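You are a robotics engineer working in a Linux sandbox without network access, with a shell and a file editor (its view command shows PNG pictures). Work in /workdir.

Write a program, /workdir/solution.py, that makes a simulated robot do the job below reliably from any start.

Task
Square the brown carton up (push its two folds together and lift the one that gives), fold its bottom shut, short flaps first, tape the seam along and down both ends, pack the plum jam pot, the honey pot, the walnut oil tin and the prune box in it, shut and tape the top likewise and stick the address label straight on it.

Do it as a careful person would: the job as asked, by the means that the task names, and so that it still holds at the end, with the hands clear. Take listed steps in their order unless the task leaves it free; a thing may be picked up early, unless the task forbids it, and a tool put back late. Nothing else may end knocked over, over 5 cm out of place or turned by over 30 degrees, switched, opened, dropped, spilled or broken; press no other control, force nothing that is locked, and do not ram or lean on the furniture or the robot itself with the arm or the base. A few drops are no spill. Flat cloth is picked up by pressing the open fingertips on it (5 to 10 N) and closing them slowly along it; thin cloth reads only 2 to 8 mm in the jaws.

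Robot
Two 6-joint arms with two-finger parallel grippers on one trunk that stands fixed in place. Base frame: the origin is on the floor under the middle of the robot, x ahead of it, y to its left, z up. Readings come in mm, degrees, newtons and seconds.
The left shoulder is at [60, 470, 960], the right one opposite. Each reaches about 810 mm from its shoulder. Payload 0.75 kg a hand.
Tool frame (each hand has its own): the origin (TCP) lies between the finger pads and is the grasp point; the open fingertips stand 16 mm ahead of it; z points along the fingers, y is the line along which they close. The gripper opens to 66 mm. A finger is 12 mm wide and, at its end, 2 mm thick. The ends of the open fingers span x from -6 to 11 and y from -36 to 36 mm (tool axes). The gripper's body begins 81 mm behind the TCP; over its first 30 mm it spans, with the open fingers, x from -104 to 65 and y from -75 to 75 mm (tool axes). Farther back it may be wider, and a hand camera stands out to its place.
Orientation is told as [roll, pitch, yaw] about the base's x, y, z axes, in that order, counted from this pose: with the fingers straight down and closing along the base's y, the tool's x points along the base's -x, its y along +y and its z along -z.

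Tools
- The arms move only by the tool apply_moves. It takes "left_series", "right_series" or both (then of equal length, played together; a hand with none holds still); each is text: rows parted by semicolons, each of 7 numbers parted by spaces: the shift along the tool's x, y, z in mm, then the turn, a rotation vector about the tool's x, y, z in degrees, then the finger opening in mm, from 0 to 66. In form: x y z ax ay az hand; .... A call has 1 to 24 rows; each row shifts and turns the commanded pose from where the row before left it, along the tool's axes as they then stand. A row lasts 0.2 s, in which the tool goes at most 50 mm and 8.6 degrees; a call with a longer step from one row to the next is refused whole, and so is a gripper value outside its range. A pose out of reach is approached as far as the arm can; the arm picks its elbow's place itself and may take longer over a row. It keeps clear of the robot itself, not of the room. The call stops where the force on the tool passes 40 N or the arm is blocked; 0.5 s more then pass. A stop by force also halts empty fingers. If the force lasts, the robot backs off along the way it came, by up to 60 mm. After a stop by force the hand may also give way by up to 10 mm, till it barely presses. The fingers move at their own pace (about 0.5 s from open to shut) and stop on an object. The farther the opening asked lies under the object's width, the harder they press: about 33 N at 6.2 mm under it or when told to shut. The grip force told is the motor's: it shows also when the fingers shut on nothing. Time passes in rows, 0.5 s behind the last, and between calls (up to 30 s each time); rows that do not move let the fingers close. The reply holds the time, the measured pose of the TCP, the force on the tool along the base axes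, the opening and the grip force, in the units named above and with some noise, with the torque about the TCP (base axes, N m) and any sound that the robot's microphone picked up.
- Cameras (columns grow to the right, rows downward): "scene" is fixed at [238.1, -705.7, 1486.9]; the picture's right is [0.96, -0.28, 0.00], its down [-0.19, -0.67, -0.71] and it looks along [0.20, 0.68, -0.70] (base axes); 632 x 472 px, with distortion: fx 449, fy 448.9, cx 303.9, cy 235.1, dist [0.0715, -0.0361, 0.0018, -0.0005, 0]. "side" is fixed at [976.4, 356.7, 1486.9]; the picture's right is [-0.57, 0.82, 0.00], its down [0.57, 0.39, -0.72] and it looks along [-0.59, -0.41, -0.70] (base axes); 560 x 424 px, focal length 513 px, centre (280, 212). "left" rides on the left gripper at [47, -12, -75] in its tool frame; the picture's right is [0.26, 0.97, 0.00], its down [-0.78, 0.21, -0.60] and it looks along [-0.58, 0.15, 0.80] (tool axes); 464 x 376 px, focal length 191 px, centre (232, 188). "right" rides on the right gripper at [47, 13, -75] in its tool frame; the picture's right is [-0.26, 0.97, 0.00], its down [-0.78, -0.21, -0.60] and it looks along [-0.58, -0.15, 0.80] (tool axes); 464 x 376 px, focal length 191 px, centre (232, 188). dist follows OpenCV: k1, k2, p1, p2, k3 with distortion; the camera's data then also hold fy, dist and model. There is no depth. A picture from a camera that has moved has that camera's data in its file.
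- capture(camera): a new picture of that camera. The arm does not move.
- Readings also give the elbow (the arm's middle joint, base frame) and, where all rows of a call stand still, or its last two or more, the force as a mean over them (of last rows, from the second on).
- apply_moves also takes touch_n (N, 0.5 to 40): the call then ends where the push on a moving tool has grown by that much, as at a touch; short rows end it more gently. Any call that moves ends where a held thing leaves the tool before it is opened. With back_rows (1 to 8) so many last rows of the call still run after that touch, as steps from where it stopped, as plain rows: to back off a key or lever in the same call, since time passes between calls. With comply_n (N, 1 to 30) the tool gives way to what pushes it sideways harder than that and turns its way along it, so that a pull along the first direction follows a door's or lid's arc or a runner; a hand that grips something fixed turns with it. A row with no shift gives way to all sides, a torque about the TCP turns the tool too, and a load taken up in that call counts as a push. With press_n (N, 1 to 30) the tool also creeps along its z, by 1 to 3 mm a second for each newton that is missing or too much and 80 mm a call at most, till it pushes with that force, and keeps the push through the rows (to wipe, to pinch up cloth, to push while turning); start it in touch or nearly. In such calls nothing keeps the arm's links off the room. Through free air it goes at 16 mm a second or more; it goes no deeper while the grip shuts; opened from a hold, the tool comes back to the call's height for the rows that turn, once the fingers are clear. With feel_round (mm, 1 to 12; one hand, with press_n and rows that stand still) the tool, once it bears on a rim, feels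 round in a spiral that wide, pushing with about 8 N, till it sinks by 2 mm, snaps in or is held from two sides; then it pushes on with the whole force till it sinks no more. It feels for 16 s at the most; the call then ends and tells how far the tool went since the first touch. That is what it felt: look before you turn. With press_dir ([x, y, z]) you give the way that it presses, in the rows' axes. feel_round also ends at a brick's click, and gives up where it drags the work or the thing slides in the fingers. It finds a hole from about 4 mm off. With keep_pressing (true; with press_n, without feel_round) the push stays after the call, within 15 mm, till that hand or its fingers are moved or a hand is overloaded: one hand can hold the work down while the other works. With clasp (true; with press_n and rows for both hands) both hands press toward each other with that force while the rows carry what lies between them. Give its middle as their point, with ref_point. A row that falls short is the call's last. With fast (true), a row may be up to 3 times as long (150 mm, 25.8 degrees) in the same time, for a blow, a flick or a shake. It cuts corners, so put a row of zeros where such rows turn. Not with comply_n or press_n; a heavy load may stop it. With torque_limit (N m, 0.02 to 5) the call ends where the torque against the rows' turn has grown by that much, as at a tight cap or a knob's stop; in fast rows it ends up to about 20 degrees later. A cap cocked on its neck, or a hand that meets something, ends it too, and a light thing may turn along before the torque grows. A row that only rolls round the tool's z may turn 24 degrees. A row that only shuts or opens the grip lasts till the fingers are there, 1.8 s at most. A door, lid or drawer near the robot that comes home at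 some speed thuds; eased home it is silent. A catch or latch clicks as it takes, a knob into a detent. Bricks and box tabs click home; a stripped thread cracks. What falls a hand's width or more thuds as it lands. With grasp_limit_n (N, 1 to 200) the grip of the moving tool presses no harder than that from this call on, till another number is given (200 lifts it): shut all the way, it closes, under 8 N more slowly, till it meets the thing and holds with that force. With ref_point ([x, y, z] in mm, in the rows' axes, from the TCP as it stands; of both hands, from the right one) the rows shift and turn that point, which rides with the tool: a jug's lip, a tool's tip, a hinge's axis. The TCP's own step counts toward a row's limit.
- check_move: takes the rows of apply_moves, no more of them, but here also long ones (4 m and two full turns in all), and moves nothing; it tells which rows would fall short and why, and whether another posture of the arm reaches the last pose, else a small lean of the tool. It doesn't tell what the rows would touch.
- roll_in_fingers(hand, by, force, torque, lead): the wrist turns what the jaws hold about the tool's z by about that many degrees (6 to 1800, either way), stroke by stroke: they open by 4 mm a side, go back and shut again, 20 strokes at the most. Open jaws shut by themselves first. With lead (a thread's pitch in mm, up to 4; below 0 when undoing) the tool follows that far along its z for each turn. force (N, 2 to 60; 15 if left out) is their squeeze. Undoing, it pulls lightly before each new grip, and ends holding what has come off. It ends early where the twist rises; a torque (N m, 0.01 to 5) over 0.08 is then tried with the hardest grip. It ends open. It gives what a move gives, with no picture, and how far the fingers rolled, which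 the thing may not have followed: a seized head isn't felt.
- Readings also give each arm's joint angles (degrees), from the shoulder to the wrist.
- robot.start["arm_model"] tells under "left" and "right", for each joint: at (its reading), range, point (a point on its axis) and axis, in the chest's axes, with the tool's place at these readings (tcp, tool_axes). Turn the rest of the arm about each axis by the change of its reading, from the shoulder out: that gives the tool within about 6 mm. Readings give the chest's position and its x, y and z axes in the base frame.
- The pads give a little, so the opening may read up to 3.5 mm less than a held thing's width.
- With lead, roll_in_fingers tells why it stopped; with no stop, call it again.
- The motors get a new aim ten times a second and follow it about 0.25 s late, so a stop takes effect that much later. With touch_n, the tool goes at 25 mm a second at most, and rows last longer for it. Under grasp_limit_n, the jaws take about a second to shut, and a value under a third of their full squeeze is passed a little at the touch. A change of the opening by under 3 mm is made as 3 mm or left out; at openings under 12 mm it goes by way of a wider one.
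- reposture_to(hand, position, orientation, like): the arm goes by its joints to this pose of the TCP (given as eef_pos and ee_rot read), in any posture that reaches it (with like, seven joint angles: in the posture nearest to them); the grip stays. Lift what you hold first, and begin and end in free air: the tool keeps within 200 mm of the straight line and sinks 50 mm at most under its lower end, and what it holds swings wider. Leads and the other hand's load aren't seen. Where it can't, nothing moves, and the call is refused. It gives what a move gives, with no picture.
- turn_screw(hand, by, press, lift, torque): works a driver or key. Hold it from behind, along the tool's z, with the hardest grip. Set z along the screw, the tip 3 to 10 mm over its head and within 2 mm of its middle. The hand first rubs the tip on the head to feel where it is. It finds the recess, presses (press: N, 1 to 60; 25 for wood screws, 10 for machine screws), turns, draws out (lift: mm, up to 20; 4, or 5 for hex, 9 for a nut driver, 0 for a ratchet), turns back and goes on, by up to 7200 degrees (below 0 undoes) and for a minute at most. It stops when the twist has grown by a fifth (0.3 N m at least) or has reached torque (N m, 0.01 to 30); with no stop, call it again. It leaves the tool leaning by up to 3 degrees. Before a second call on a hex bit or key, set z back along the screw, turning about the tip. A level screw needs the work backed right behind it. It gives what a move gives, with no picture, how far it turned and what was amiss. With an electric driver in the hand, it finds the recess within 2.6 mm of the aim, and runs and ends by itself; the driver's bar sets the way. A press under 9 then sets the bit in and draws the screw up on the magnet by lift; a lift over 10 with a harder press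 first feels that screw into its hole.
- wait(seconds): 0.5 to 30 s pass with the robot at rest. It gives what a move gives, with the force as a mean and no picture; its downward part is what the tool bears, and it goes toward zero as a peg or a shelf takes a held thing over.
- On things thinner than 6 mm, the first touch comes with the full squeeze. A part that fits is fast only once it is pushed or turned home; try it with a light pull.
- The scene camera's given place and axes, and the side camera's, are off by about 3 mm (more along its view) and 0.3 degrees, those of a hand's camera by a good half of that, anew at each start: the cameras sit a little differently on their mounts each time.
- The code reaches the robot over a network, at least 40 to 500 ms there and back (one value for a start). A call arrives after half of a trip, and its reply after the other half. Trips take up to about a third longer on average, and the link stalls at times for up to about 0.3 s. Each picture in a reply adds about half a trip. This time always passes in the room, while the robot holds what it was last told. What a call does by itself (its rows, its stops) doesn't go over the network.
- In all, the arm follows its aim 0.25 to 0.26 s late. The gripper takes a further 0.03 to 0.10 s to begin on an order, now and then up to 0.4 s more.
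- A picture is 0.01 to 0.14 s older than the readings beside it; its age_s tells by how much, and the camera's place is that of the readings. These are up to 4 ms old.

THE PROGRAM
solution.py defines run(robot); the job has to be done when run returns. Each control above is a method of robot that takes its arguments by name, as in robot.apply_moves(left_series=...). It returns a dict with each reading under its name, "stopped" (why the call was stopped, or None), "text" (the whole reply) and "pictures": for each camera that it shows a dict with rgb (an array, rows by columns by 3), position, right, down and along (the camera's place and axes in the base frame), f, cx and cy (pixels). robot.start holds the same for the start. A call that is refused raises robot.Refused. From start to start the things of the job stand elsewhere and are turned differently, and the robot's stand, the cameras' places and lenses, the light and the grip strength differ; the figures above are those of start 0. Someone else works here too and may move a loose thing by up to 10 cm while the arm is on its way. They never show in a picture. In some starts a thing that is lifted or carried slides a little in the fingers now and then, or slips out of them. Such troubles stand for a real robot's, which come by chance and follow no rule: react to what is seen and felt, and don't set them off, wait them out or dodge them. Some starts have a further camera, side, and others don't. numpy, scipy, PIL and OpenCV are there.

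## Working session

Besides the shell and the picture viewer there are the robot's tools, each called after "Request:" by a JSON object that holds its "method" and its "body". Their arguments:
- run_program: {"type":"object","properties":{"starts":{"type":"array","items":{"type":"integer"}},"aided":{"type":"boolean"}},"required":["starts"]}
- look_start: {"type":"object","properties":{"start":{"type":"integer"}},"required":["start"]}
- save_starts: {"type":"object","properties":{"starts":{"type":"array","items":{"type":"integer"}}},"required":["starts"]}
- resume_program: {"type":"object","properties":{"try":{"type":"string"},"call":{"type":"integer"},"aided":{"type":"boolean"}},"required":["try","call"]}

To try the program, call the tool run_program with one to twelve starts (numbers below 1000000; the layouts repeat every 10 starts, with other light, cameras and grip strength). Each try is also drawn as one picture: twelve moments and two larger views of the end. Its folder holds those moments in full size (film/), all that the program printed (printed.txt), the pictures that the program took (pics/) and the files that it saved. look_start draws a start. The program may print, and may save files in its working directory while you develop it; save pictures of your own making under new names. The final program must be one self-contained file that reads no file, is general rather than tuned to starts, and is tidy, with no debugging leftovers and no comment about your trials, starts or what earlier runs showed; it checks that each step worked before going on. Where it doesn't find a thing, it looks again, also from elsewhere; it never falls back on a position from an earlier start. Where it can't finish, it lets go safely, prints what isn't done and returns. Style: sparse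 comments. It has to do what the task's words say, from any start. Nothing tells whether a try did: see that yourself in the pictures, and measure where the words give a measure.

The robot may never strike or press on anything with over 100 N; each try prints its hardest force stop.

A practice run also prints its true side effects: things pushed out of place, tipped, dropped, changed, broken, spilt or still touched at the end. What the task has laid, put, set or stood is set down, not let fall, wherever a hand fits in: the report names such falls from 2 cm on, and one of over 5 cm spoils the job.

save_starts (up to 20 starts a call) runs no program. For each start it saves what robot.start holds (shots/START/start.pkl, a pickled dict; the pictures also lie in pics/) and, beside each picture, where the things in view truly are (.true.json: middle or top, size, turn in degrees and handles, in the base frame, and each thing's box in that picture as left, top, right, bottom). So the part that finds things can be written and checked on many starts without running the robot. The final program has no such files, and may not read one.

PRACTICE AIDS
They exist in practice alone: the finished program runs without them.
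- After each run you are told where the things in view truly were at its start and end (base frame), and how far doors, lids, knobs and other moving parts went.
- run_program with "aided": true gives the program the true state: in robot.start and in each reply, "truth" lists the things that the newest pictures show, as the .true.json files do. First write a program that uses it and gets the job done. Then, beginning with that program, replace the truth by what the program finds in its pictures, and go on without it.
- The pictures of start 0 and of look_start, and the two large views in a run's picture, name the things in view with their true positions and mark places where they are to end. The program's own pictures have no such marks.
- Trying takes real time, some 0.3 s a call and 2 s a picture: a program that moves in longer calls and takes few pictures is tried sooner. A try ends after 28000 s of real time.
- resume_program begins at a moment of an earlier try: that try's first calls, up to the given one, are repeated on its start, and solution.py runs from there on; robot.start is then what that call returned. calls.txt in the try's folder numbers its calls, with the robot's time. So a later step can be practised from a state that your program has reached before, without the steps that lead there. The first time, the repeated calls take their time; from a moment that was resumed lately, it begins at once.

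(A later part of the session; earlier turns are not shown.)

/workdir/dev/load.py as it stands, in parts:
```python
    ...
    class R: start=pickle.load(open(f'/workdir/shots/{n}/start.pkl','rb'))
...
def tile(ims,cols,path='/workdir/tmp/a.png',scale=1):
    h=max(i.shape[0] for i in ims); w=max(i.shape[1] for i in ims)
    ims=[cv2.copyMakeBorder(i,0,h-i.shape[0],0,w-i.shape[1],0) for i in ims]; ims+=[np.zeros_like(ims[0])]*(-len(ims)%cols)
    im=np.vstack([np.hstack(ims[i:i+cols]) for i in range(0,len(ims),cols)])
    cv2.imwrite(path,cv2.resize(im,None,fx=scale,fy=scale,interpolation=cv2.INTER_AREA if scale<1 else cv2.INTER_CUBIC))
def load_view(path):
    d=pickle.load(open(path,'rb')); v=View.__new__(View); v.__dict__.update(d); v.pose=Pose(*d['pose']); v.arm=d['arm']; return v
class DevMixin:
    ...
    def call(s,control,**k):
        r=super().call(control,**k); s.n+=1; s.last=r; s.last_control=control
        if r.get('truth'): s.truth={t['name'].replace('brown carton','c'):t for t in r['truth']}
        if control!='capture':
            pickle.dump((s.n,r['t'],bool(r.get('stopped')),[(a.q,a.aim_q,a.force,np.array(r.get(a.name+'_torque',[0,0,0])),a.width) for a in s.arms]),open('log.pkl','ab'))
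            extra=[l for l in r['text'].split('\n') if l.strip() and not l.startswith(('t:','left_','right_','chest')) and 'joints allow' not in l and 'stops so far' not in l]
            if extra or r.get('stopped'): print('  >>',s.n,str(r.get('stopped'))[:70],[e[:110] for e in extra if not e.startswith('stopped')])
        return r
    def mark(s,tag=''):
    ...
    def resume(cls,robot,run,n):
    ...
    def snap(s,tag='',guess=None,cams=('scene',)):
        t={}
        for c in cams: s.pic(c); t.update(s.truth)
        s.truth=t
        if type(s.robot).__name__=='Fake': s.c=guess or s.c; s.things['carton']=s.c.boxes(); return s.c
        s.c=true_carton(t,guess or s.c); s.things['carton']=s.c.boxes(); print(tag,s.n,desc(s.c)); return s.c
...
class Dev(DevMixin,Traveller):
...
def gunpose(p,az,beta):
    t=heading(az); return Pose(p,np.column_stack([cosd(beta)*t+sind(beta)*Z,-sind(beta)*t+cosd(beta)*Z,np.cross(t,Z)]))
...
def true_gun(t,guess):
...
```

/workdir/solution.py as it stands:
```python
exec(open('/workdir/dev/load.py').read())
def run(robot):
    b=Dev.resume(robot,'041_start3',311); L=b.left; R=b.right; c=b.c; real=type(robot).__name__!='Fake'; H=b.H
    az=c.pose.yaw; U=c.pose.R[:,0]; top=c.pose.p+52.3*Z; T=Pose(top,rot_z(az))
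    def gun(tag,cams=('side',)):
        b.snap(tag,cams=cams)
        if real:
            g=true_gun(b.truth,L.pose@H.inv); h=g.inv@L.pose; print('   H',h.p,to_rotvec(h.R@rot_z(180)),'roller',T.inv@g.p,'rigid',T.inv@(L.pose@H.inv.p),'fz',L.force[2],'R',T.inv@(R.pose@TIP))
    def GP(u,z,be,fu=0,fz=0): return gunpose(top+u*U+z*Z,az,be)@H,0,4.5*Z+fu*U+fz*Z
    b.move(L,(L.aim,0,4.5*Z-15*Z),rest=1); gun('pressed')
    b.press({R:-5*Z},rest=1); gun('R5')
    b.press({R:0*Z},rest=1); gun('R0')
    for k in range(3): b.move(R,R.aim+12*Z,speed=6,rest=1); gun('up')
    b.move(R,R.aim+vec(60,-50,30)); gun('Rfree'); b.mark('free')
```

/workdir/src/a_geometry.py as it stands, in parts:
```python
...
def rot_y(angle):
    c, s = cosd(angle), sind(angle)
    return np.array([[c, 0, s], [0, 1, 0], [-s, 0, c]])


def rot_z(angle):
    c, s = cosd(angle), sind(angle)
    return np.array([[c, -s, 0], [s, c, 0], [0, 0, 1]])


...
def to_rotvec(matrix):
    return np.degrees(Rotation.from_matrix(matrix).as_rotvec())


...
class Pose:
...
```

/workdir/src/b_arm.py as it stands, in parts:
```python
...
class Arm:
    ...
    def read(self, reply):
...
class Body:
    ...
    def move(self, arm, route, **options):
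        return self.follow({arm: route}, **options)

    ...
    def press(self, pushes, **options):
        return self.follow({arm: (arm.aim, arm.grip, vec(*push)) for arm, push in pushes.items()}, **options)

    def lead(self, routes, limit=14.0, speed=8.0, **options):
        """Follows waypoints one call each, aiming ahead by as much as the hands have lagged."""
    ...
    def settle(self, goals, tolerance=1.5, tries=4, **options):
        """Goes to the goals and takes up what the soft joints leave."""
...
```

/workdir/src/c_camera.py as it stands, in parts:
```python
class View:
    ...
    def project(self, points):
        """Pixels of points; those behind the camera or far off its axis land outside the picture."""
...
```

```bash
cd /workdir; cat dev/load.py dev/dry.py; cat runs/041_start3/solution.py; ls runs | tail -10
```

```text
import glob as _g
for _f in sorted(_g.glob('/workdir/src/*.py')): exec(compile(open(_f).read(),_f,'exec'))
import pickle,os,json,time
np.set_printoptions(precision=1,suppress=True,linewidth=200)
def fake_body(n):
    class R: start=pickle.load(open(f'/workdir/shots/{n}/start.pkl','rb'))
    return Body(R)
def set_cal(arms,values):
    for arm,own in zip(arms,values.reshape(2,18)):
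        arm.offsets, arm.mount = own[:6], Pose.small(own[12:]); arm.base = Pose(arm.shoulder) @ Pose.small(own[6:12]) @ Pose(-arm.shoulder); arm.pose=arm.pose_at(arm.q)
def ortho(v,z,x0,x1,y0,y1,s,grid=50):
    xs=np.arange(x1,x0,-1/s); ys=np.arange(y1,y0,-1/s)
    P=np.stack([*np.meshgrid(xs,ys,indexing='ij'),np.full((len(xs),len(ys)),z)],-1); uv=v.project(P).astype(np.float32)
    im=cv2.remap(v.rgb[:,:,::-1].copy(),uv[...,0],uv[...,1],cv2.INTER_CUBIC)
    if grid:
        for x in range(int(np.ceil(x0/grid)*grid),int(x1),grid):
            cv2.line(im,(0,int((x1-x)*s)),(im.shape[1],int((x1-x)*s)),(255,255,0),1); cv2.putText(im,str(x),(2,int((x1-x)*s)-2),0,0.4,(255,255,255))
        for y in range(int(np.ceil(y0/grid)*grid),int(y1),grid):
            cv2.line(im,(int((y1-y)*s),0),(int((y1-y)*s),im.shape[0]),(255,255,0),1); cv2.putText(im,str(y),(int((y1-y)*s)+2,12),0,0.4,(255,255,255))
    return im
def tile(ims,cols,path='/workdir/tmp/a.png',scale=1):
    h=max(i.shape[0] for i in ims); w=max(i.shape[1] for i in ims)
    ims=[cv2.copyMakeBorder(i,0,h-i.shape[0],0,w-i.shape[1],0) for i in ims]; ims+=[np.zeros_like(ims[0])]*(-len(ims)%cols)
    im=np.vstack([np.hstack(ims[i:i+cols]) for i in range(0,len(ims),cols)])
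    cv2.imwrite(path,cv2.resize(im,None,fx=scale,fy=scale,interpolation=cv2.INTER_AREA if scale<1 else cv2.INTER_CUBIC))
def load_view(path):
    d=pickle.load(open(path,'rb')); v=View.__new__(View); v.__dict__.update(d); v.pose=Pose(*d['pose']); v.arm=d['arm']; return v
class DevMixin:
    """call counting, marks, truth, saved views"""
    n=0; truth={}
    def call(s,control,**k):
        r=super().call(control,**k); s.n+=1; s.last=r; s.last_control=control
        if r.get('truth'): s.truth={t['name'].replace('brown carton','c'):t for t in r['truth']}
        if control!='capture':
            pickle.dump((s.n,r['t'],bool(r.get('stopped')),[(a.q,a.aim_q,a.force,np.array(r.get(a.name+'_torque',[0,0,0])),a.width) for a in s.arms]),open('log.pkl','ab'))
            extra=[l for l in r['text'].split('\n') if l.strip() and not l.startswith(('t:','left_','right_','chest')) and 'joints allow' not in l and 'stops so far' not in l]
            if extra or r.get('stopped'): print('  >>',s.n,str(r.get('stopped'))[:70],[e[:110] for e in extra if not e.startswith('stopped')])
        return r
    def mark(s,tag=''):
        if s.last_control=='capture': s.call('wait',seconds=0.5)
        def flat(o):
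            if isinstance(o,Pose): return ('#P',o.p,o.R)
            if isinstance(o,Arm): return ('#A',o.name)
            if isinstance(o,dict): return {flat(k):flat(v) for k,v in o.items()}
            if isinstance(o,list): return [flat(v) for v in o]
            if type(o).__name__ in globals() and hasattr(o,'__dict__') and not isinstance(o,type): return ('#O',type(o).__name__,flat(o.__dict__))
            if isinstance(o,tuple): return ('#T',tuple(flat(v) for v in o))
            return o
        st=flat({k:v for k,v in s.__dict__.items() if k not in('robot','last','arms','left','right')}); arms=[flat(a.__dict__) for a in s.arms]
        pickle.dump((st,arms),open(f'state_{s.n}.pkl','wb')); print('MARK',tag,s.n)
    @classmethod
    def resume(cls,robot,run,n):
        s=cls.__new__(cls); st,arms=pickle.load(open(f'/workdir/runs/{run}/state_{n}.pkl','rb'))
        s.arms=[Arm.__new__(Arm),Arm.__new__(Arm)]; s.left,s.right=s.arms
        def un(o):
            if isinstance(o,tuple):
                if o[0]=='#P': return Pose(o[1],o[2])
                if o[0]=='#A': return s.arms[o[1]=='right']
                if o[0]=='#T': return tuple(un(v) for v in o[1])
                if o[0]=='#O': x=globals()[o[1]].__new__(globals()[o[1]]); x.__dict__.update(un(o[2])); return x
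            if isinstance(o,dict): return {un(k):un(v) for k,v in o.items()}
            if isinstance(o,list): return [un(v) for v in o]
            return o
        for a,d in zip(s.arms,arms): a.__dict__.update(un(d))
        s.__dict__.update(un(st)); s.robot=robot
        for a in s.arms:
            if not hasattr(a,'sent'): a.sent=a.aim_nominal; a.push=np.zeros(3); a.push_at=TIP
            if not hasattr(a,'lag'): a.lag=np.zeros(3)
            if not hasattr(a,'slip'): a.slip=np.zeros(6)
            if not hasattr(a,'load'): a.load=np.zeros((0,3))
        if not hasattr(s,'things'): s.things={'goods':[(Pose((450,310,770)),vec(130,100,32))],'gun':[(Pose((677,211,769)),vec(63,154,29))],'feeder':[(Pose((445,-340,778)),vec(80,60,38))]}
        if robot is not None: s.last=robot.start
        return s
    def pic(s,cam,tag=None):
        name=cam if isinstance(cam,str) else cam.name
        v=View(s.call('capture',camera=name)['pictures'][name],{'left':s.left,'right':s.right}.get(name))
        s.keep(v,tag); return v
    def keep(s,v,tag=None):
        pickle.dump(dict(rgb=v.rgb,lens=v.lens,dist=v.dist,pose=(v.pose.p,v.pose.R),arm=v.arm and v.arm.name,truth=s.truth,tools=[(a.pose.p,a.pose.R,a.width) for a in s.arms]),open(f'v{s.n:04d}{"_"+tag if tag else ""}.pkl','wb'))
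    def show(s,tag='',*names):
        o=[''.join(w[0] for w in n.split()[1:])+f"={t['now']:.0f}" for n,t in s.truth.items() if 'now' in t]
        c=s.truth.get('c'); print(tag,s.n,(c['centre'],c['yaw'],c['tilt']) if c else '',' '.join(o),*[(t['centre'],t['yaw'],t['tilt']) for n,t in s.truth.items() if any(k in n for k in names)])
    def snap(s,tag='',guess=None,cams=('scene',)):
        t={}
        for c in cams: s.pic(c); t.update(s.truth)
        s.truth=t
        if type(s.robot).__name__=='Fake': s.c=guess or s.c; s.things['carton']=s.c.boxes(); return s.c
        s.c=true_carton(t,guess or s.c); s.things['carton']=s.c.boxes(); print(tag,s.n,desc(s.c)); return s.c
    def st(s,a,tag=''): print(' ',tag,a.name[0],a.pose.p,'e',a.pose.p-a.aim.p,'de',to_rotvec(a.pose.R@a.aim.R.T),'f',a.force,'w',a.width,'q',a.q.round().astype(int))
    def goto(s,a,pose,flip=False):
        q=[q for q in a.solutions(pose) if (q[4]<0)==flip]
        if not q: raise Failure(f'no posture {pose.p}')
        s.swing({a:q[0]})
class Dev(DevMixin,Traveller):
    @classmethod
    def fresh(cls,robot,n):
        s=cls(robot); set_cal(s.arms,pickle.load(open(f'/workdir/dev/cal{n}.pkl','rb')))
        dx,dy,dw={3:(2,-6,-0.6),14:(5.5,0.5,0.3)}[n]; g=(Pose((473+dx,-40+dy,0),rot_z(dw))@Pose((-473,40,0))).inv
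        for a in s.arms: a.base=g@a.base; a.pose=a.pose_at(a.q)
        return s
def tip(p,R): return Pose.placing(TIP,np.asarray(p,float),R)
def cam_aim(a,pos,target,down):
    cam=Pose(vec(47,-12,-75),axes(vec(-.58,.15,.8),x=vec(.26,.97,0))) if a.name=='left' else Pose(vec(47,13,-75),axes(vec(-.58,-.15,.8),x=vec(-.26,.97,0)))
    return Pose(pos,axes(np.asarray(target,float)-pos,y=np.asarray(down,float)))@cam.inv
def gunpose(p,az,beta):
    t=heading(az); return Pose(p,np.column_stack([cosd(beta)*t+sind(beta)*Z,-sind(beta)*t+cosd(beta)*Z,np.cross(t,Z)]))
def look_pose(a,pos,target,down=Z,off=18):
    P=cam_aim(a,pos,target,down); right=unit(np.cross(down,np.asarray(target,float)-pos))
    return P.turned(-off*right,np.asarray(pos,float))
def rate(a,poses):
    o=[]
    for q in a.solutions(poses[0]):
        p=a.track(dense(poses),q)
        if p is not None: o.append((round(min(a.margin(x) for x in p)),round(min(abs(x[4]) for x in p)),bool(q[4]<0),p))
    return o
def gap(a,qa,ga,c,qc,gc):
    from scipy.spatial.distance import cdist
    (A,ra),(B,rb)=a.shell(qa,ga),c.shell(qc,gc); return (cdist(A,B)-ra[:,None]-rb).min()
def read_log(run):
    o=[]; f=open(_g.glob(f'/workdir/runs/{run}*/log.pkl')[0],'rb')
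    while True:
        try: o.append(pickle.load(f))
        except EOFError: return o
def jac(a,q):
    P=a.nominal(q); J=[]
    for e in np.eye(6):
        Q=a.nominal(q+0.01*e); J.append(np.r_[(Q.p-P.p)/1000/np.radians(0.01),to_rotvec(Q.R@P.R.T)/0.01])
    return np.array(J).T
def true_carton(truth,guess):
    """fit the model to the listed parts"""
    obs=[]; folds=dict(guess.folds); sh=guess.shear
    for n,t in truth.items():
        w=n.split()
        if w[0]!='c' or len(w)==2: continue
        if len(w)==1: obs.append((lambda c:c.wall('front').p,t['centre']))
        elif w[2]=='wall': obs.append((lambda c,s=w[1]:c.wall(s).p,t['centre'])); sh=t['now'] if w[1]!='back' else 180-t['now']
        else:
            e=TOP if w[2]=='top' else BOTTOM; folds[w[1],e]=t['now']
            obs.append((lambda c,s=w[1],e=e:c.hinge(s,e).p,t['pivot'])); obs.append((lambda c,s=w[1],e=e:c.flap(s,e)@vec(0,0,38),t['centre']))
    mk=lambda x:Carton(guess.pose@Pose.small(x),sh,folds)
    r=least_squares(lambda x:np.concatenate([f(mk(x))-p for f,p in obs]+[1e-3*x]),np.zeros(6))
    if np.abs(r.fun).max()>2.5: print('  truth fit',np.abs(r.fun).max().round(1))
    return mk(r.x)
def desc(c):
    P=c.pose; return f"p{P.p} az{P.yaw:.1f} up{P.R[:,2].round(2).tolist()} sh{c.shear:.0f} "+' '.join(f"{s[0]}{'t' if e>0 else 'b'}={v:.0f}" for (s,e),v in c.folds.items() if abs(v)>2)
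def lying(x,y,yaw=0,shear=2): 
    c=Carton(Pose(R=axes(X,x=Y)),shear); return c.but(Pose((x,y,742),rot_z(yaw))@Pose(-c.wall('front').p)@c.pose)
def upright(x,y,az,shear=90,folds=None,end=BOTTOM,gap=0): return Carton(Pose((x,y,0),rot_z(az)@rot_x(180*(end==BOTTOM))),shear,folds).resting(gap)
GUNPTS=np.vstack([block((-12,170),(0,30),(-29,29),step=25),block((174,294),(23,43),(-20,20),step=25)]+[vec(103,60,0)+50*heading(a)+Z*z for a in range(0,360,30) for z in (-25,25)])
def true_gun(t,guess):
    t=t['red tape gun']
    def f(x):
        G=guess@Pose.small(x); r=[G@vec(140,50.5,0)-t['centre'],(np.degrees(np.arccos(np.clip(-G.R[2,2],-1,1)))-t['tilt'])*np.ones(1),1e-2*x]
        if abs(G.R[2,0])<0.93: r.append(cosd(np.degrees(np.arcsin(G.R[2,0])))*wrap(G.yaw-180-t['yaw'])*np.ones(1))
        else: r.append(np.zeros(1))
        if 'handles' in t: r.append(G@vec(234,33.5,0)-t['handles'][0])
        return np.concatenate(r)
    return guess@Pose.small(least_squares(f,np.zeros(6)).x)
# kinematic dry run of solution.py: python dev/dry.py [start]
import sys,os,runpy
exec(open('/workdir/dev/load.py').read())
class Fake:
    dry=True
    class Refused(Exception): pass
    def __init__(s,n):
        s.start=pickle.load(open(f'/workdir/shots/{n}/start.pkl','rb')); s.truth=json.load(open(f'/workdir/shots/{n}/pics/000_scene.true.json'))['things']
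    def reply(s,**k):
        b=sys._getframe(2).f_locals['self']; r=dict(stopped=None,text='',t=0,truth=s.truth)
        for a in b.arms:
            P=a.nominal(a.aim_q); r.update({a.name+'_eef_pos':P.p,a.name+'_ee_rot':Rotation.from_matrix(P.R@DOWN).as_euler('xyz',degrees=True),a.name+'_joint angles':np.insert(a.aim_q,2,0),a.name+'_contact_force':[0,0,0],a.name+'_grip_width':a.grip})
        from scipy.spatial.distance import cdist
        (A,ra),(B,rb)=[a.shell(a.aim_q,a.grip) for a in b.arms]; d=(cdist(A,B)-ra[:,None]-rb).min()
        low=[(P[:len(PALM),2]-740).min() for P in (A,B)]; mg=[a.margin(a.aim_q) for a in b.arms]
        if d<25 or min(low)<8 or min(mg)<6 or min(abs(a.aim_q[4]) for a in b.arms)<8: print('call',b.n+1,'gap %.0f'%d,'palm',np.round(low),'margin',np.round(mg),'q4',[round(a.aim_q[4]) for a in b.arms],file=sys.stderr)
        return r
    def apply_moves(s,**k):
        for key,v in k.items():
            if key.endswith('series'):
                for row in v.split(';'):
                    x=np.array(row.split(),float); assert norm(x[:3])<=50 and norm(x[3:6])<=8.6,(key,x)
        return s.reply()
    def wait(s,**k): return s.reply()
    def reposture_to(s,**k):
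        b=sys._getframe(1).f_locals['self']; a=[a for a in b.arms if a.name==k['hand']][0]; a.aim_q=np.delete(k['like'],2); return s.reply()
    def capture(s,camera): return dict(pictures={camera:s.start['pictures'].get(camera,s.start['pictures']['scene'])},truth=s.truth)
os.makedirs('/workdir/tmp/dry',exist_ok=True); os.chdir('/workdir/tmp/dry')
import io,contextlib
with contextlib.redirect_stdout(io.StringIO() if '-v' not in sys.argv else sys.stdout) as o:
    runpy.run_path('/workdir/solution.py')['run'](Fake(int(sys.argv[1]) if len(sys.argv)>1 else 3))
print('dry ok')
exec(open('/workdir/dev/load.py').read())
def run(robot):
    b=Dev.resume(robot,'037_start3',271); L=b.left; R=b.right; c=b.c; real=type(robot).__name__!='Fake'
    G=Pose((626.5,71,769),np.column_stack([Y,X,-Z])); P=G@Pose((182,33.5,2),rot_y(-36)@rot_z(180)); P=P.turned(-23*Y,P.p)
    del b.things['gun']; L.grip=50
    az=c.pose.yaw; U=c.pose.R[:,0]; top=c.pose.p+52.3*Z; T=Pose(top,rot_z(az))
    H=Pose((182,33.5,-2),rot_y(-47)@rot_z(180))
    def gun(tag,cams=('side',)):
        b.snap(tag,cams=cams)
        if real:
            g=true_gun(b.truth,L.pose@H.inv); h=g.inv@L.pose; print('   H',h.p,to_rotvec(h.R@rot_z(180)),'roller',T.inv@g.p,'rigid',T.inv@(L.pose@H.inv.p),'f',L.force@T.R); return h
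        return H
    b.travel(L,[P.ahead(-60)+20*Z,P.ahead(-45),P]); b.move(L,[P.ahead(-45),P],speed=12); b.settle({L:P}); b.set_grip(L,0)
    L.load=H.inv@GUNPTS
    b.move(L,[(P+20*Z,0,4.5*Z),P+120*Z,P+230*Z+vec(-40,30,0)],speed=12,rest=1)
    def GP(u,z,be,fu=0,fz=0): return gunpose(top+u*U+z*Z,az,be)@H,0,4.5*Z+fu*U+fz*Z
    b.travel(L,[GP(*x)[0] for x in ((-150,-50,95),(-124,0,90),(-110,22,85),(0,12,80),(110,12,60),(124,-40,25))]); H=gun('start'); L.push_at=H.inv.p; b.H=H
    b.settle({L:GP(-140,-55,95)[0]}); gun('start'); b.mark('start')
    b.lead({L:[GP(-124,-55,95),GP(-118,-55,95,1)]}); gun('wall')
    b.lead({L:[GP(-118,-45,95,1,2),GP(-118,-35,95,1,3)]}); gun('wall2')
    b.lead({L:[GP(-116,-20,95,2,3),GP(-116,-5,95,2,3)]}); gun('wall3'); b.mark('wall')
    b.lead({L:[GP(-116,10,92,2,3),GP(-113,20,90,2,3),GP(-103,22,90,2,1)]}); gun('over'); b.mark('over')
    b.lead({L:[GP(-92,12,88,3,-4),GP(-80,10,88,3,-8)]}); gun('top'); b.mark('top')
034_start3
035_start3
036_start3
037_start3
038_start3
039_start3
040_start3
041_start3
042_start3
043_start3
```

View /workdir/start0/pics/000_scene.png

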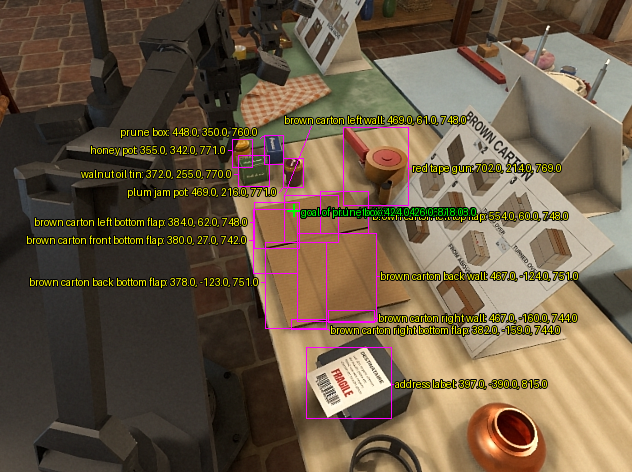

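```bash
cd /workdir; cat runs/043_start3/solution.py; cat runs/043_start3/printed.txt; cat runs/041_start3/printed.txt; ls runs/041_start3 runs/043_start3; cat shots/3/pics/000_scene.true.json | head -c 5000
```

```text
exec(open('/workdir/dev/load.py').read())
def run(robot):
    b=Dev.resume(robot,'041_start3',311); L=b.left; R=b.right; c=b.c; real=type(robot).__name__!='Fake'; H=b.H
    az=c.pose.yaw; U=c.pose.R[:,0]; top=c.pose.p+52.3*Z; T=Pose(top,rot_z(az))
    def gun(tag,cams=('side',)):
        b.snap(tag,cams=cams)
        if real:
            g=true_gun(b.truth,L.pose@H.inv); h=g.inv@L.pose; print('   H',h.p,to_rotvec(h.R@rot_z(180)),'roller',T.inv@g.p,'rigid',T.inv@(L.pose@H.inv.p),'fz',L.force[2],'R',T.inv@(R.pose@TIP))
    def GP(u,z,be,fu=0,fz=0): return gunpose(top+u*U+z*Z,az,be)@H,0,4.5*Z+fu*U+fz*Z
    b.move(L,(L.aim,0,4.5*Z-15*Z),rest=1); gun('pressed')
    b.press({R:-5*Z},rest=1); gun('R5')
    b.press({R:0*Z},rest=1); gun('R0')
    for k in range(3): b.move(R,R.aim+12*Z,speed=6,rest=1); gun('up')
    b.move(R,R.aim+vec(60,-50,30)); gun('Rfree'); b.mark('free')
pressed 313 p[415.4  25.9 866.4] az49.0 up[0.0, -0.0, -1.0] sh87 fb=90 bb=90 lb=93 rb=91
   H [181.6  32.2  -5.1] [  0.3 -40.7  -1.6] roller [-75.8  34.8  15.1] rigid [-83.8   6.1   9.6] fz 7.5 R [69.5  0.3  3.7]
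R5 315 p[415.4  25.9 866.4] az49.0 up[0.0, -0.0, -1.0] sh87 fb=90 bb=89 lb=93 rb=91
   H [182.1  32.6  -4.6] [ -3.1 -40.7  -0.9] roller [-74.3  37.4  15.4] rigid [-84.8   6.4   9.6] fz 7.9 R [71.3 -0.7  5.1]
R0 317 p[415.4  25.9 866.4] az49.0 up[0.0, -0.0, -1.0] sh87 fb=90 bb=87 lb=93 rb=91
   H [182.2  32.5  -4.7] [ -0.5 -40.7  -1.4] roller [-76.   36.   14.7] rigid [-84.8   6.4   9.6] fz 7.9 R [72.1  0.4  7.4]
up 319 p[415.   26.  866.5] az48.9 up[0.0, 0.0, -1.0] sh87 fb=90 bb=60 lb=93 rb=91
   H [182.6  32.4  -5.7] [  2.5 -40.7  -3. ] roller [-75.7  33.1  14. ] rigid [-85.    6.4   9.6] fz 7.6 R [71.7 -4.4 29.3]
up 321 p[414.9  26.  866.5] az48.9 up[0.0, 0.0, -1.0] sh87 fb=90 bb=53 lb=93 rb=91
   H [181.6  33.5  -5.4] [  2.5 -40.8  -2.9] roller [-75.7  33.1  14. ] rigid [-85.9   6.8   8.6] fz 8.0 R [71.1 -2.3 39.1]
up 323 p[414.9  26.  866.5] az48.9 up[0.0, 0.0, -1.0] sh87 fb=90 bb=53 lb=93 rb=91
   H [181.5  33.   -4.7] [  0.1 -40.8  -2.5] roller [-74.4  35.   14.7] rigid [-85.9   6.8   8.6] fz 7.7 R [72.2 -0.2 50.9]
Rfree 325 p[414.9  26.  866.5] az48.9 up[0.0, 0.0, -1.0] sh87 fb=90 bb=53 lb=93 rb=91
   H [181.5  33.3  -4.8] [ -0.  -40.8  -2.5] roller [-74.4  35.   14.7] rigid [-86.5   7.    8.4] fz 6.9 R [ 72.7 -78.4  77.7]
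MARK free 326
start 286 p[416.4  24.9 866.4] az48.9 up[0.0, -0.0, -1.0] sh88 fb=90 bb=90 lb=93 rb=90
   H [183.8  32.5  -2.8] [ -3.  -51.5   2. ] roller [-160.7  -12.7  -53.4] rigid [-158.2    0.7  -51.8] f [12.7 16.2 -9.2]
start 291 p[416.4  24.9 866.4] az48.9 up[0.0, -0.0, -1.0] sh88 fb=90 bb=90 lb=93 rb=90
   H [182.   33.2  -2.5] [ -5.6 -51.3   3. ] roller [-138.5    1.9  -53.7] rigid [-139.7   -0.4  -55.7] f [-18.1 -27.    1.9]
MARK start 292
wall 295 p[416.5  24.9 866.4] az48.9 up[-0.0, -0.0, -1.0] sh88 fb=90 bb=90 lb=93 rb=90
   H [182.4  33.   -2. ] [ -4.9 -51.6   2.7] roller [-126.1    4.4  -54.6] rigid [-127.3    2.9  -56.2] f [-19.7 -23.2   0.7]
wall2 298 p[416.5  24.9 866.4] az48.9 up[-0.0, -0.0, -1.0] sh88 fb=90 bb=90 lb=93 rb=90
   H [182.3  33.7  -3.1] [  0.2 -52.1   1.4] roller [-128.3   -6.4  -33.7] rigid [-126.3   -2.9  -34.8] f [  4.5  13.2 -11.5]
  >> 299 None ['heard: rip']
wall3 301 p[416.6  25.1 866.7] az48.9 up[-0.0, -0.0, -1.0] sh87 fb=90 bb=90 lb=93 rb=91
   H [182.8  33.8  -2. ] [ -2.4 -51.7   3.5] roller [-125.3   -2.6   -4.6] rigid [-121.6   -3.    -4.4] f [  9.1  20.4 -14.6]
MARK wall 302
  >> 303 None ['heard: rip']
over 306 p[416.6  24.9 866.4] az48.9 up[-0.0, -0.0, -1.0] sh88 fb=90 bb=90 lb=93 rb=91
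   H [182.4  32.5  -2.7] [ -2.1 -52.    2.1] roller [-100.6   -4.1   18.4] rigid [-98.9  -2.3  17.2] f [-14.8 -26.2   6.4]
MARK over 307
  >> 308 None ['heard: rip']
top 310 p[416.6  24.9 866.4] az48.9 up[-0.0, -0.0, -1.0] sh88 fb=90 bb=90 lb=93 rb=91
   H [182.5  32.4  -2.4] [ -4.3 -51.8   2.9] roller [-76.2  -0.4  12.8] rigid [-75.4  -0.7  11.6] f [ -9.2 -15.5  12.6]
MARK top 311
runs/041_start3:
calls.txt
film
film.png
log.pkl
pics
printed.txt
solution.py
state_292.pkl
state_302.pkl
state_307.pkl
state_311.pkl
v0286.pkl
v0291.pkl
v0295.pkl
v0298.pkl
v0301.pkl
v0306.pkl
v0310.pkl

runs/043_start3:
calls.txt
film
film.png
log.pkl
pics
printed.txt
solution.py
state_326.pkl
v0313.pkl
v0315.pkl
v0317.pkl
v0319.pkl
v0321.pkl
v0323.pkl
v0325.pkl
{"time_s": 0.0, "things": [{"name": "brown carton", "centre": [473.0, 35.0, 742.0], "size": [220.0, 101.0, 4.0], "yaw": -90.0, "tilt": 0, "foot_top_z": [740.0, 743.0]}, {"name": "plum jam pot", "centre": [407.0, 255.0, 771.0], "size": [52.0, 52.0, 62.0], "yaw": -152.0, "tilt": 0, "foot_top_z": [740.0, 802.0], "box": [163, 172, 185, 206]}, {"name": "brown carton inside", "top": [428.0, 35.0, 818.0], "size": [208.0, 138.0], "yaw": -90.0}, {"name": "honey pot", "centre": [384.0, 364.0, 771.0], "size": [52.0, 52.0, 62.0], "yaw": 133.0, "tilt": 0, "foot_top_z": [740.0, 802.0]}, {"name": "walnut oil tin", "centre": [505.0, 248.0, 770.0], "size": [40.0, 70.0, 60.0], "yaw": 145.0, "tilt": 0, "foot_top_z": [740.0, 800.0], "box": [198, 157, 221, 193]}, {"name": "prune box", "centre": [498.0, 345.0, 760.0], "size": [45.0, 85.0, 40.0], "yaw": 54.0, "tilt": 0, "foot_top_z": [740.0, 780.0], "box": [170, 146, 209, 169]}, {"name": "address label", "centre": [410.0, -340.0, 815.0], "size": [76.0, 114.0, 0.0], "yaw": -90.0, "tilt": 0, "foot_top_z": [814.0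, 816.0], "box": [283, 343, 368, 421]}, {"name": "brown carton back bottom flap", "centre": [384.0, -115.0, 751.0], "handles": [[354.0, -151.0, 751.0]], "moves": "turns", "axis": [0.0, -1.0, 0.0], "pivot": [422.0, -115.0, 751.0], "now": 0.0, "shut_open": [90.0, 0.0], "box": [201, 264, 291, 364]}, {"name": "brown carton left bottom flap", "centre": [388.0, 70.0, 748.0], "handles": [[358.0, 46.0, 749.0]], "moves": "turns", "axis": [0.0, -1.0, 0.03], "pivot": [426.0, 70.0, 748.0], "now": 0.0, "shut_open": [90.0, 0.0], "box": [172, 222, 234, 279]}, {"name": "brown carton right bottom flap", "centre": [388.0, -150.0, 744.0], "handles": [[358.0, -126.0, 744.0]], "moves": "turns", "axis": [0.0, 1.0, -0.03], "pivot": [426.0, -150.0, 744.0], "now": -0.0, "shut_open": [90.0, 0.0], "box": [258, 342, 291, 363]}, {"name": "brown carton front bottom flap", "centre": [384.0, 35.0, 742.0], "handles": [[354.0, 71.0, 742.0]], "moves": "turns", "axis": [0.0, 1.0, 0.0], "pivot": [422.0, 35.0, 742.0], "now": 0.0, "shut_open": [90.0, 0.0], "box": [170, 238, 233, 307]}, {"name": "brown carton left wall", "centre": [473.0, 70.0, 748.0], "moves": "turns", "axis": [-1.0, 0.0, 0.0], "pivot": [473.0, -5.0, 749.0], "now": 2.0, "shut_open": [90.0, 0.0], "box": [202, 204, 272, 263]}, {"name": "brown carton back wall", "centre": [473.0, -115.0, 751.0], "moves": "turns", "axis": [-1.0, 0.0, 0.0], "pivot": [473.0, -225.0, 749.0], "now": 178.0, "shut_open": [90.0, 0.0], "box": [233, 242, 336, 343]}, {"name": "brown carton right wall", "centre": [473.0, -150.0, 744.0], "moves": "turns", "axis": [-1.0, 0.0, 0.0], "pivot": [473.0, -75.0, 743.0], "now": 2.0, "shut_open": [90.0, 0.0], "box": [294, 316, 334, 342]}, {"name": "brown carton left top flap", "centre": [558.0, 70.0, 748.0], "handles": [[588.0, 70.0,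 748.0]], "moves": "turns", "axis": [0.0, 1.0, -0.03], "pivot": [520.0, 70.0, 748.0], "now": 0.0, "shut_open": [90.0, 0.0], "box": [239, 192, 300, 242]}, {"name": "red tape gun", "centre": [677.0, 211.0, 769.0], "size": [307.0, 125.0, 58.0], "yaw": -90.0, "tilt": 0, "foot_top_z": [740.0, 798.0], "handles": [[660.0, 305.0, 769.0]], "box": [238, 123, 311, 209]}]}
```

```bash
cd /workdir; tail -n +9 runs/042_start3/solution.py; cat runs/042_start3/printed.txt; cat runs/037_start3/solution.py
```

```text
    def GP(u,z,be,fu=0,fz=0): return gunpose(top+u*U+z*Z,az,be)@H,0,4.5*Z+fu*U+fz*Z
    b.lead({L:GP(-72,10,88,1,-10)})
    b.press({R:0*Z}); b.settle({R:R.pose+20*Z},tolerance=6); b.move(R,R.aim.ahead(-60)+vec(50,-40,0)); gun('Rfree')
    b.travel(R,look_pose(R,vec(480,-190,1060),top,down=-Z)); gun('look',('right','side')); b.mark('look')
    b.lead({L:[GP(u,10,85,2,-10) for u in (-50,-25,0)]}); gun('mid',('right','side'))
    b.lead({L:[GP(u,10,be,2,-10) for u,be in ((30,80),(60,72),(90,65))]}); gun('end',('right','side')); b.mark('end')
Rfree 318 p[424.    6.1 866.3] az41.1 up[0.0, -0.0, -1.0] sh88 fb=90 bt=2 bb=24 lb=93 rb=91
   H [181.1  32.7  -4.6] [  0.4 -40.5  -0.7] roller [-71.5  32.7  15.5] rigid [-77.5   2.4   9.8] f [ -6.2 -10.5   9.7]
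look 323 p[424.5   1.9 866.3] az38.7 up[0.0, -0.0, -1.0] sh88 fb=90 bb=41 lb=93 rb=91
   H [181.4  33.   -4.4] [ -1.7 -40.5   0.4] roller [-72.4  34.8  15.5] rigid [-77.9   3.   10.1] f [-2.8 -6.5  7.3]
MARK look 324
mid 329 p[423.5   3.  866.3] az38.7 up[0.0, -0.0, -1.0] sh88 fb=90 bb=41 lb=93 rb=91
   H [182.2  33.   -4.4] [  0.9 -40.6  -0.7] roller [ 8.7 28.5 14.7] rigid [ 3.1 -1.8 10.8] f [ -4.2 -11.   10.9]
end 334 p[421.5   5.8 866.3] az38.7 up[0.0, -0.0, -1.0] sh87 fb=88 bb=41 lb=93 rb=90
   H [180.5  33.9  -4.9] [ -0.5 -35.5   6. ] roller [81.8 44.9 16.4] rigid [90.2 -3.3  5. ] f [-1.2 -1.3  9.2]
MARK end 335
exec(open('/workdir/dev/load.py').read())
def run(robot):
    b=Dev.resume(robot,'034_start3',220); L=b.left; R=b.right; c=b.c; ALL=('left','right','scene')
    S={L:'front',R:'back'}; az=c.pose.yaw; U=c.pose.R[:,0]
    RM={L:axes(heading(az-80,-45),x=-Z),R:axes(heading(az+48,-42),x=-Z)}
    def pt(a,y,z,u=0): return tip(c.hinge(S[a],BOTTOM)@vec(0,y,z)+u*U,RM[a])
    def larc(a,k,r=58,load=1,down=0):
        T=9.0*(min(k+6,12)+0.33*max(0,k-6))*load
        return pt(a,r*sind(k)-7*cosd(k),r*cosd(k)+7*sind(k)),0,c.hinge(S[a],BOTTOM).R@vec(0,cosd(k),-sind(k))*T/r-down*Z
    def rep(t):
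        cc=b.snap(t)
        for a in S: H=cc.hinge(S[a],BOTTOM); print('   ',a.name,H.inv@(a.pose@TIP),(a.pose.p-a.aim.p)@H.R,a.force@H.R)
    R.grip=0; L.grip=0
    b.travel(R,[pt(R,-35,10),pt(R,-8,0)]); b.travel(L,[pt(L,-35,70),pt(L,-25,56)])
    b.settle({L:pt(L,-22,60),R:pt(R,-7,0)}); rep('ready')
    for k in (0,12,24,36,48,60,75,90):
        w=larc(L,k,58-max(0,k-48)*0.2,down=1); b.lead({L:w,R:(pt(R,-7,0),0,-w[2]*vec(1,1,0))},limit=25)
        if k in (12,24,48,90): rep(k)
    b.mark('front')
    b.follow({L:[larc(L,k,50,load=l) for k,l in ((75,.6),(60,.2),(45,0))]+[pt(L,5,60),pt(L,-25,30),pt(L,-15,0)],R:[(pt(R,-12,0),0,0*Z)]*3+[pt(R,-30,0),pt(R,-30,58),pt(R,-24,58)]},speed=10,rest=1); c=b.snap('half')
    b.settle({R:pt(R,-22,58),L:pt(L,-8,0)})
    for k in (0,12,24,36,48,60,75,90):
        w=larc(R,k,58-max(0,k-48)*0.2,down=1); b.lead({R:w,L:(pt(L,-8,0),0,-w[2]*vec(1,1,0))},limit=25)
    rep(k)
    b.follow({R:[larc(R,k,50,load=l) for k,l in ((75,.6),(60,.2),(45,0))]+[pt(R,15,75)],L:[(pt(L,-12,0),0,0*Z)]*3+[pt(L,-50,30)]},speed=8,rest=1); c=b.snap('tent'); b.mark('tent')
    RM[R]=axes(heading(az+40,-36),x=-Z); side=c.hinge('back',BOTTOM).R[:,1]
    top=lambda z:tip(c.pose@vec(70,0,-50.5-z),RM[R])
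    b.move(R,[(R.aim+25*Z,66),top(85)]); b.settle({R:top(62)})
    b.lead({R:[(top(z),66,-f*Z) for z,f in ((45,2),(32,6),(20,9),(7,12))]}); b.press({R:-15*Z},rest=1); c=b.snap('held',cams=ALL); b.st(R); print(c.pose.inv@(R.pose@TIP)); b.mark('held')
```

```bash
cd /workdir; cat > solution.py <<'E'
exec(open('/workdir/dev/load.py').read())
def run(robot):
    b=Dev.resume(robot,'041_start3',311); L=b.left; R=b.right; c=b.c; real=type(robot).__name__!='Fake'; H=b.H
    az=c.pose.yaw; U=c.pose.R[:,0]; top=c.pose.p+52.3*Z; T=Pose(top,rot_z(az))
    def gun(tag,cams=('side',)):
        b.snap(tag,cams=cams)
        if real:
            g=true_gun(b.truth,L.pose@H.inv); h=g.inv@L.pose; print('   H',h.p,to_rotvec(h.R@rot_z(180)),'roller',T.inv@g.p,'rigid',T.inv@(L.pose@H.inv.p),'fz',L.force[2],'R',T.inv@(R.pose@TIP))
    def GP(u,z,be,fu=0,fz=0): return gunpose(top+u*U+z*Z,az,be)@H,0,4.5*Z+fu*U+fz*Z
    for k in range(3): b.call('wait',seconds=1); gun('wait')
    b.press({R:-5*Z},rest=1); gun('R5')
    b.press({R:0*Z},rest=1); gun('R0')
    for k in range(3): b.move(R,R.aim+12*Z,speed=6,rest=1); gun('up')
E
python dev/dry.py
```

```text
dry ok
```

Request:
{"method": "resume_program", "body": {"try": "041_start3", "call": 311, "aided": true}}

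```text
start 3: the program ran to its end; ended at 438 s after 16 calls; force stops 0; side effects: pk gun is still touched; picture: runs/044_start3/film.png
truly, at the start (base frame, mm): brown carton middle [473.0, 35.0, 742.0], turned -90.0 degrees; plum jam pot middle [407.0, 255.0, 771.0], turned -152.0 degrees; brown carton inside top [428.0, 35.0, 818.0], turned -90.0 degrees; honey pot middle [384.0, 364.0, 771.0], turned 133.0 degrees; walnut oil tin middle [505.0, 248.0, 770.0], turned 145.0 degrees; prune box middle [498.0, 345.0, 760.0], turned 54.0 degrees; address label middle [410.0, -340.0, 815.0], turned -90.0 degrees; brown carton back bottom flap middle [384.0, -115.0, 751.0], turned to 0.0 degrees (shut 90.0, open 0.0); brown carton left bottom flap middle [388.0, 70.0, 748.0], turned to 0.0 degrees (shut 90.0, open 0.0); brown carton right bottom flap middle [388.0, -150.0, 744.0], turned to -0.0 degrees (shut 90.0, open 0.0); brown carton front bottom flap middle [384.0, 35.0, 742.0], turned to 0.0 degrees (shut 90.0, open 0.0); brown carton left wall middle [473.0, 70.0, 748.0], turned to 2.0 degrees (shut 90.0, open 0.0); brown carton back wall middle [473.0, -115.0, 751.0], turned to 178.0 degrees (shut 90.0, open 0.0); brown carton right wall middle [473.0, -150.0, 744.0], turned to 2.0 degrees (shut 90.0, open 0.0); brown carton left top flap middle [558.0, 70.0, 748.0], turned to 0.0 degrees (shut 90.0, open 0.0); red tape gun middle [677.0, 211.0, 769.0], turned -90.0 degrees
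truly, at the end (base frame, mm): brown carton middle [360.0, 78.0, 866.0], turned -131.0 degrees; plum jam pot middle [407.0, 256.0, 771.0], turned -153.0 degrees; honey pot middle [384.0, 364.0, 771.0], turned 133.0 degrees; walnut oil tin middle [502.0, 276.0, 770.0], turned 138.0 degrees; prune box middle [499.0, 349.0, 760.0], turned 58.0 degrees; address label middle [410.0, -340.0, 815.0], turned -90.0 degrees; red tape gun middle [328.0, -62.0, 1072.0], turned 133.0 degrees; brown carton back bottom flap middle [449.0, -8.0, 940.0], turned to 53.3 degrees (shut 90.0, open 0.0); brown carton front bottom flap middle [389.0, 53.0, 917.0], turned to 90.4 degrees (shut 90.0, open 0.0); brown carton back wall middle [472.0, -28.0, 866.0], turned to 92.6 degrees (shut 90.0, open 0.0); brown carton right bottom flap middle [369.0, -31.0, 913.0], turned to 90.6 degrees (shut 90.0, open 0.0); brown carton right wall middle [343.0, -59.0, 866.0], turned to 87.4 degrees (shut 90.0, open 0.0); brown carton back top flap middle [471.0, -27.0, 778.0], turned to 1.5 degrees (shut 90.0, open 0.0); brown carton front top flap middle [361.0, 78.0, 778.0], turned to 0.8 degrees (shut 90.0, open 0.0); brown carton right top flap middle [342.0, -59.0, 781.0], turned to -0.3 degrees (shut 90.0, open 0.0)
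truly, parts that move: brown carton back bottom flap turns from 90 (shut) to 0 (open) degrees: 0 at the start, 0 to 90.3 on the way, 53.3 at the end; brown carton left bottom flap turns from 90 (shut) to 0 (open) degrees: 0 at the start, 0 to 0 on the way, 0 at the end; brown carton right bottom flap turns from 90 (shut) to 0 (open) degrees: -0 at the start, -0 to 90.6 on the way, 90.6 at the end; brown carton front bottom flap turns from 90 (shut) to 0 (open) degrees: 0 at the start, 0 to 90.4 on the way, 90.4 at the end; brown carton left wall turns from 90 (shut) to 0 (open) degrees: 2 at the start, 2 to 2 on the way, 2 at the end; brown carton back wall turns from 90 (shut) to 0 (open) degrees: 178 at the start, 92.6 to 178 on the way, 92.6 at the end; brown carton right wall turns from 90 (shut) to 0 (open) degrees: 2 at the start, 2 to 87.4 on the way, 87.4 at the end; brown carton left top flap turns from 90 (shut) to 0 (open) degrees: 0 at the start, 0 to 0 on the way, 0 at the end
wait 313 p[416.5  25.  866.4] az48.9 up[0.0, 0.0, -1.0] sh87 fb=90 bb=90 lb=93 rb=91
   H [182.2  32.3  -4.9] [  1.8 -40.9   0.1] roller [-73.4  28.4  14.8] rigid [-74.7  -0.6  11.6] fz 3.82 R [69.5  0.3  3.7]
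wait 315 p[416.5  25.  866.4] az48.9 up[0.0, 0.0, -1.0] sh87 fb=90 bb=90 lb=93 rb=91
   H [182.1  32.5  -4.8] [ -0.5 -40.9   0.5] roller [-71.6  29.4  15.4] rigid [-74.7  -0.6  11.6] fz 3.66 R [69.5  0.3  3.7]
wait 317 p[416.5  25.  866.4] az48.9 up[0.0, 0.0, -1.0] sh87 fb=90 bb=90 lb=93 rb=91
   H [182.   33.1  -4.4] [ -0.5 -41.    0.5] roller [-70.8  30.1  15.4] rigid [-74.4  -0.   11.4] fz 3.62 R [69.5  0.3  3.7]
R5 319 p[416.5  25.  866.4] az48.9 up[0.0, 0.0, -1.0] sh87 fb=90 bb=90 lb=93 rb=91
   H [182.   33.6  -5. ] [  1.8 -41.    0.1] roller [-72.   28.3  14.8] rigid [-74.4  -0.   11.4] fz 3.8 R [70.7 -0.   4.4]
R0 321 p[416.5  25.  866.5] az48.9 up[0.0, 0.0, -1.0] sh87 fb=90 bb=86 lb=93 rb=91
   H [182.   33.6  -5. ] [  1.8 -41.    0.1] roller [-72.   28.3  14.8] rigid [-74.4  -0.   11.4] fz 3.8 R [72.3  0.3  7.5]
up 323 p[416.3  25.  866.5] az48.8 up[0.0, 0.0, -1.0] sh87 fb=90 bb=61 lb=93 rb=91
   H [182.   33.6  -5. ] [  1.8 -41.    0.1] roller [-72.   28.3  14.8] rigid [-74.4  -0.   11.4] fz 4.4 R [73.3 -4.2 29.6]
up 325 p[416.   25.1 866.4] az48.9 up[0.0, 0.0, -1.0] sh87 fb=90 bb=53 lb=93 rb=91
   H [182.   33.6  -5. ] [  1.8 -41.    0.1] roller [-72.   28.3  14.8] rigid [-74.4  -0.   11.4] fz 3.1 R [72.1 -3.  39.8]
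up 327 p[416.   25.1 866.4] az48.9 up[0.0, 0.0, -1.0] sh87 fb=90 bb=53 lb=93 rb=91
   H [182.   33.6  -5. ] [  1.8 -41.    0.1] roller [-72.   28.3  14.8] rigid [-74.4  -0.   11.4] fz 2.6 R [71.2 -1.8 52.3]
```

```bash
cd /workdir; cat > tmp/t.py <<'E'
exec(open('/workdir/dev/load.py').read())
ims=[]
for p in ['runs/041_start3/v0310.pkl','runs/044_start3/v0313.pkl','runs/044_start3/v0321.pkl']:
    v=load_view(p); c=v.project(vec(370,-20,930)).astype(int); ims.append(v.rgb[max(0,c[1]-110):c[1]+90,max(0,c[0]-90):c[0]+110,::-1])
tile(ims,3,scale=2.2)
E
python tmp/t.py; tail -22 runs/044_start3/calls.txt | cut -c1-100; sed -n '272,312p' runs/041_start3/calls.txt | cut -c1-60
```

```text
306 421.8 s capture
307 422.9 s wait
308 424.1 s apply_moves
309 425.1 s apply_moves
310 425.2 s capture
311 426.3 s wait
312 427.9 s wait
313 427.9 s capture
314 429.6 s wait
315 429.7 s capture
316 431.3 s wait
317 431.4 s capture
318 433.0 s apply_moves
319 433.1 s capture
320 434.4 s apply_moves
321 434.4 s capture
322 435.7 s apply_moves
323 435.8 s capture
324 437.0 s apply_moves
325 437.1 s capture
326 438.3 s apply_moves
327 438.4 s capture
272 376.8 s apply_moves
273 378.6 s apply_moves
274 381.5 s apply_moves
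275 383.6 s apply_moves
276 384.6 s apply_moves
277 385.6 s apply_moves
278 386.6 s apply_moves
279 387.6 s apply_moves
280 389.1 s apply_moves
281 394.2 s apply_moves
282 398.5 s apply_moves
283 401.3 s apply_moves
284 402.9 s apply_moves
285 405.7 s apply_moves
286 405.8 s capture
287 407.0 s apply_moves
288 408.0 s apply_moves
289 409.0 s apply_moves
290 410.0 s apply_moves
291 410.1 s capture
292 411.2 s wait
293 412.4 s apply_moves
294 413.4 s apply_moves
295 413.4 s capture
296 414.6 s apply_moves
297 415.4 s apply_moves
298 415.5 s capture
299 416.6 s apply_moves
300 417.6 s apply_moves
301 417.6 s capture
302 418.8 s wait
303 419.9 s apply_moves
304 420.9 s apply_moves
305 421.7 s apply_moves
306 421.8 s capture
307 422.9 s wait
308 424.1 s apply_moves
309 425.1 s apply_moves
310 425.2 s capture
311 426.3 s wait
```

View /workdir/tmp/a.png

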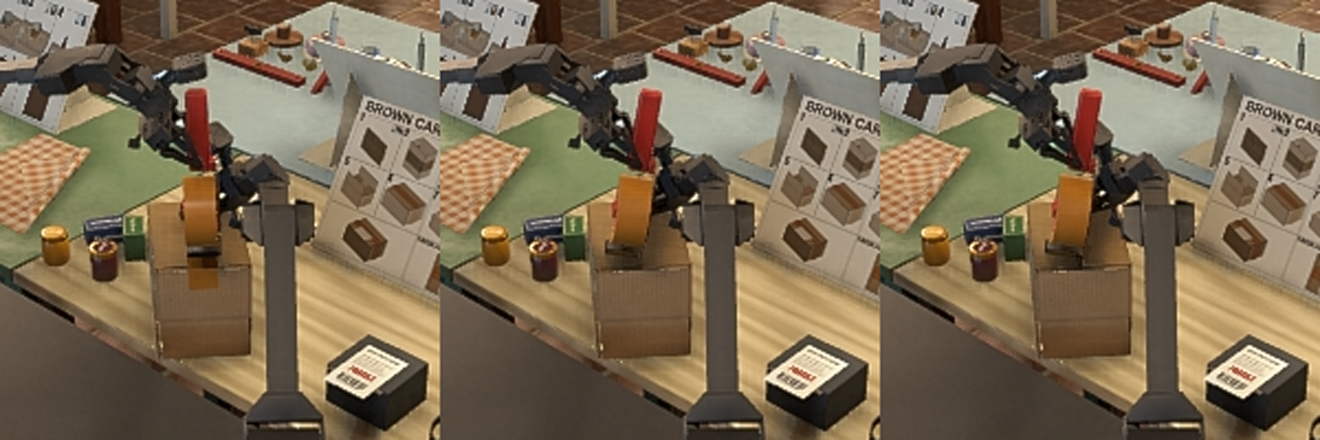

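```bash
cd /workdir; cat > solution.py <<'E'
exec(open('/workdir/dev/load.py').read())
def run(robot):
    b=Dev.resume(robot,'041_start3',292); L=b.left; R=b.right; c=b.c; real=type(robot).__name__!='Fake'
    az=c.pose.yaw; U=c.pose.R[:,0]; top=c.pose.p+52.3*Z; T=Pose(top,rot_z(az))
    def gun(tag,cams=('side',)):
        b.snap(tag,cams=cams)
        if real:
            g=true_gun(b.truth,L.pose@b.H.inv); h=g.inv@L.pose; print('   H',h.p,to_rotvec(h.R@rot_z(180)),'roller',T.inv@g.p,'rigid',T.inv@(L.pose@b.H.inv.p),'fz',L.force[2],'R',T.inv@(R.pose@TIP)); return h
        return b.H
    def GP(u,z,be,fu=0,fz=0): return gunpose(top+u*U+z*Z,az,be)@b.H,0,4.5*Z+fu*U+fz*Z
    for k in range(3): b.call('wait',seconds=7); h=gun('wait')
    b.H=Pose(h.p,rot_y(to_rotvec(h.R@rot_z(180))[1])@rot_z(180)); L.push_at=b.H.inv.p
    b.settle({L:GP(-140,-60,95)[0]}); gun('start'); b.mark('start')
    b.lead({L:[GP(-124,-60,95),GP(-116,-60,95,2),GP(-116,-60,95,3)]}); gun('wall')
    b.lead({L:[GP(-116,-40,95,3,3),GP(-116,-20,95,2,3),GP(-116,-5,95,2,3)]}); gun('wall3'); b.mark('wall')
    b.lead({L:[GP(-116,10,92,2,3),GP(-113,20,90,2,3),GP(-103,22,90,2,1),GP(-92,12,88,3,-4),GP(-80,10,88,3,-8)]}); gun('top'); b.mark('top')
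    b.press({R:-5*Z},rest=1); b.press({R:0*Z},rest=1); gun('R0')
    for k in range(3): b.move(R,R.aim+12*Z,speed=6,rest=1); gun('up')
E
python dev/dry.py
```

```text
dry okcall 317 gap 22 palm [386. 186.] margin [33. 23.] q4 [71, 48]
call 319 gap 22 palm [386. 186.] margin [33. 23.] q4 [71, 48]
call 320 gap 22 palm [386. 186.] margin [33. 23.] q4 [71, 48]
call 321 gap 22 palm [386. 186.] margin [33. 23.] q4 [71, 48]
call 323 gap 21 palm [386. 198.] margin [33. 24.] q4 [71, 49]
call 325 gap 21 palm [386. 210.] margin [33. 24.] q4 [71, 50]
call 327 gap 20 palm [386. 222.] margin [33. 25.] q4 [71, 51]
```

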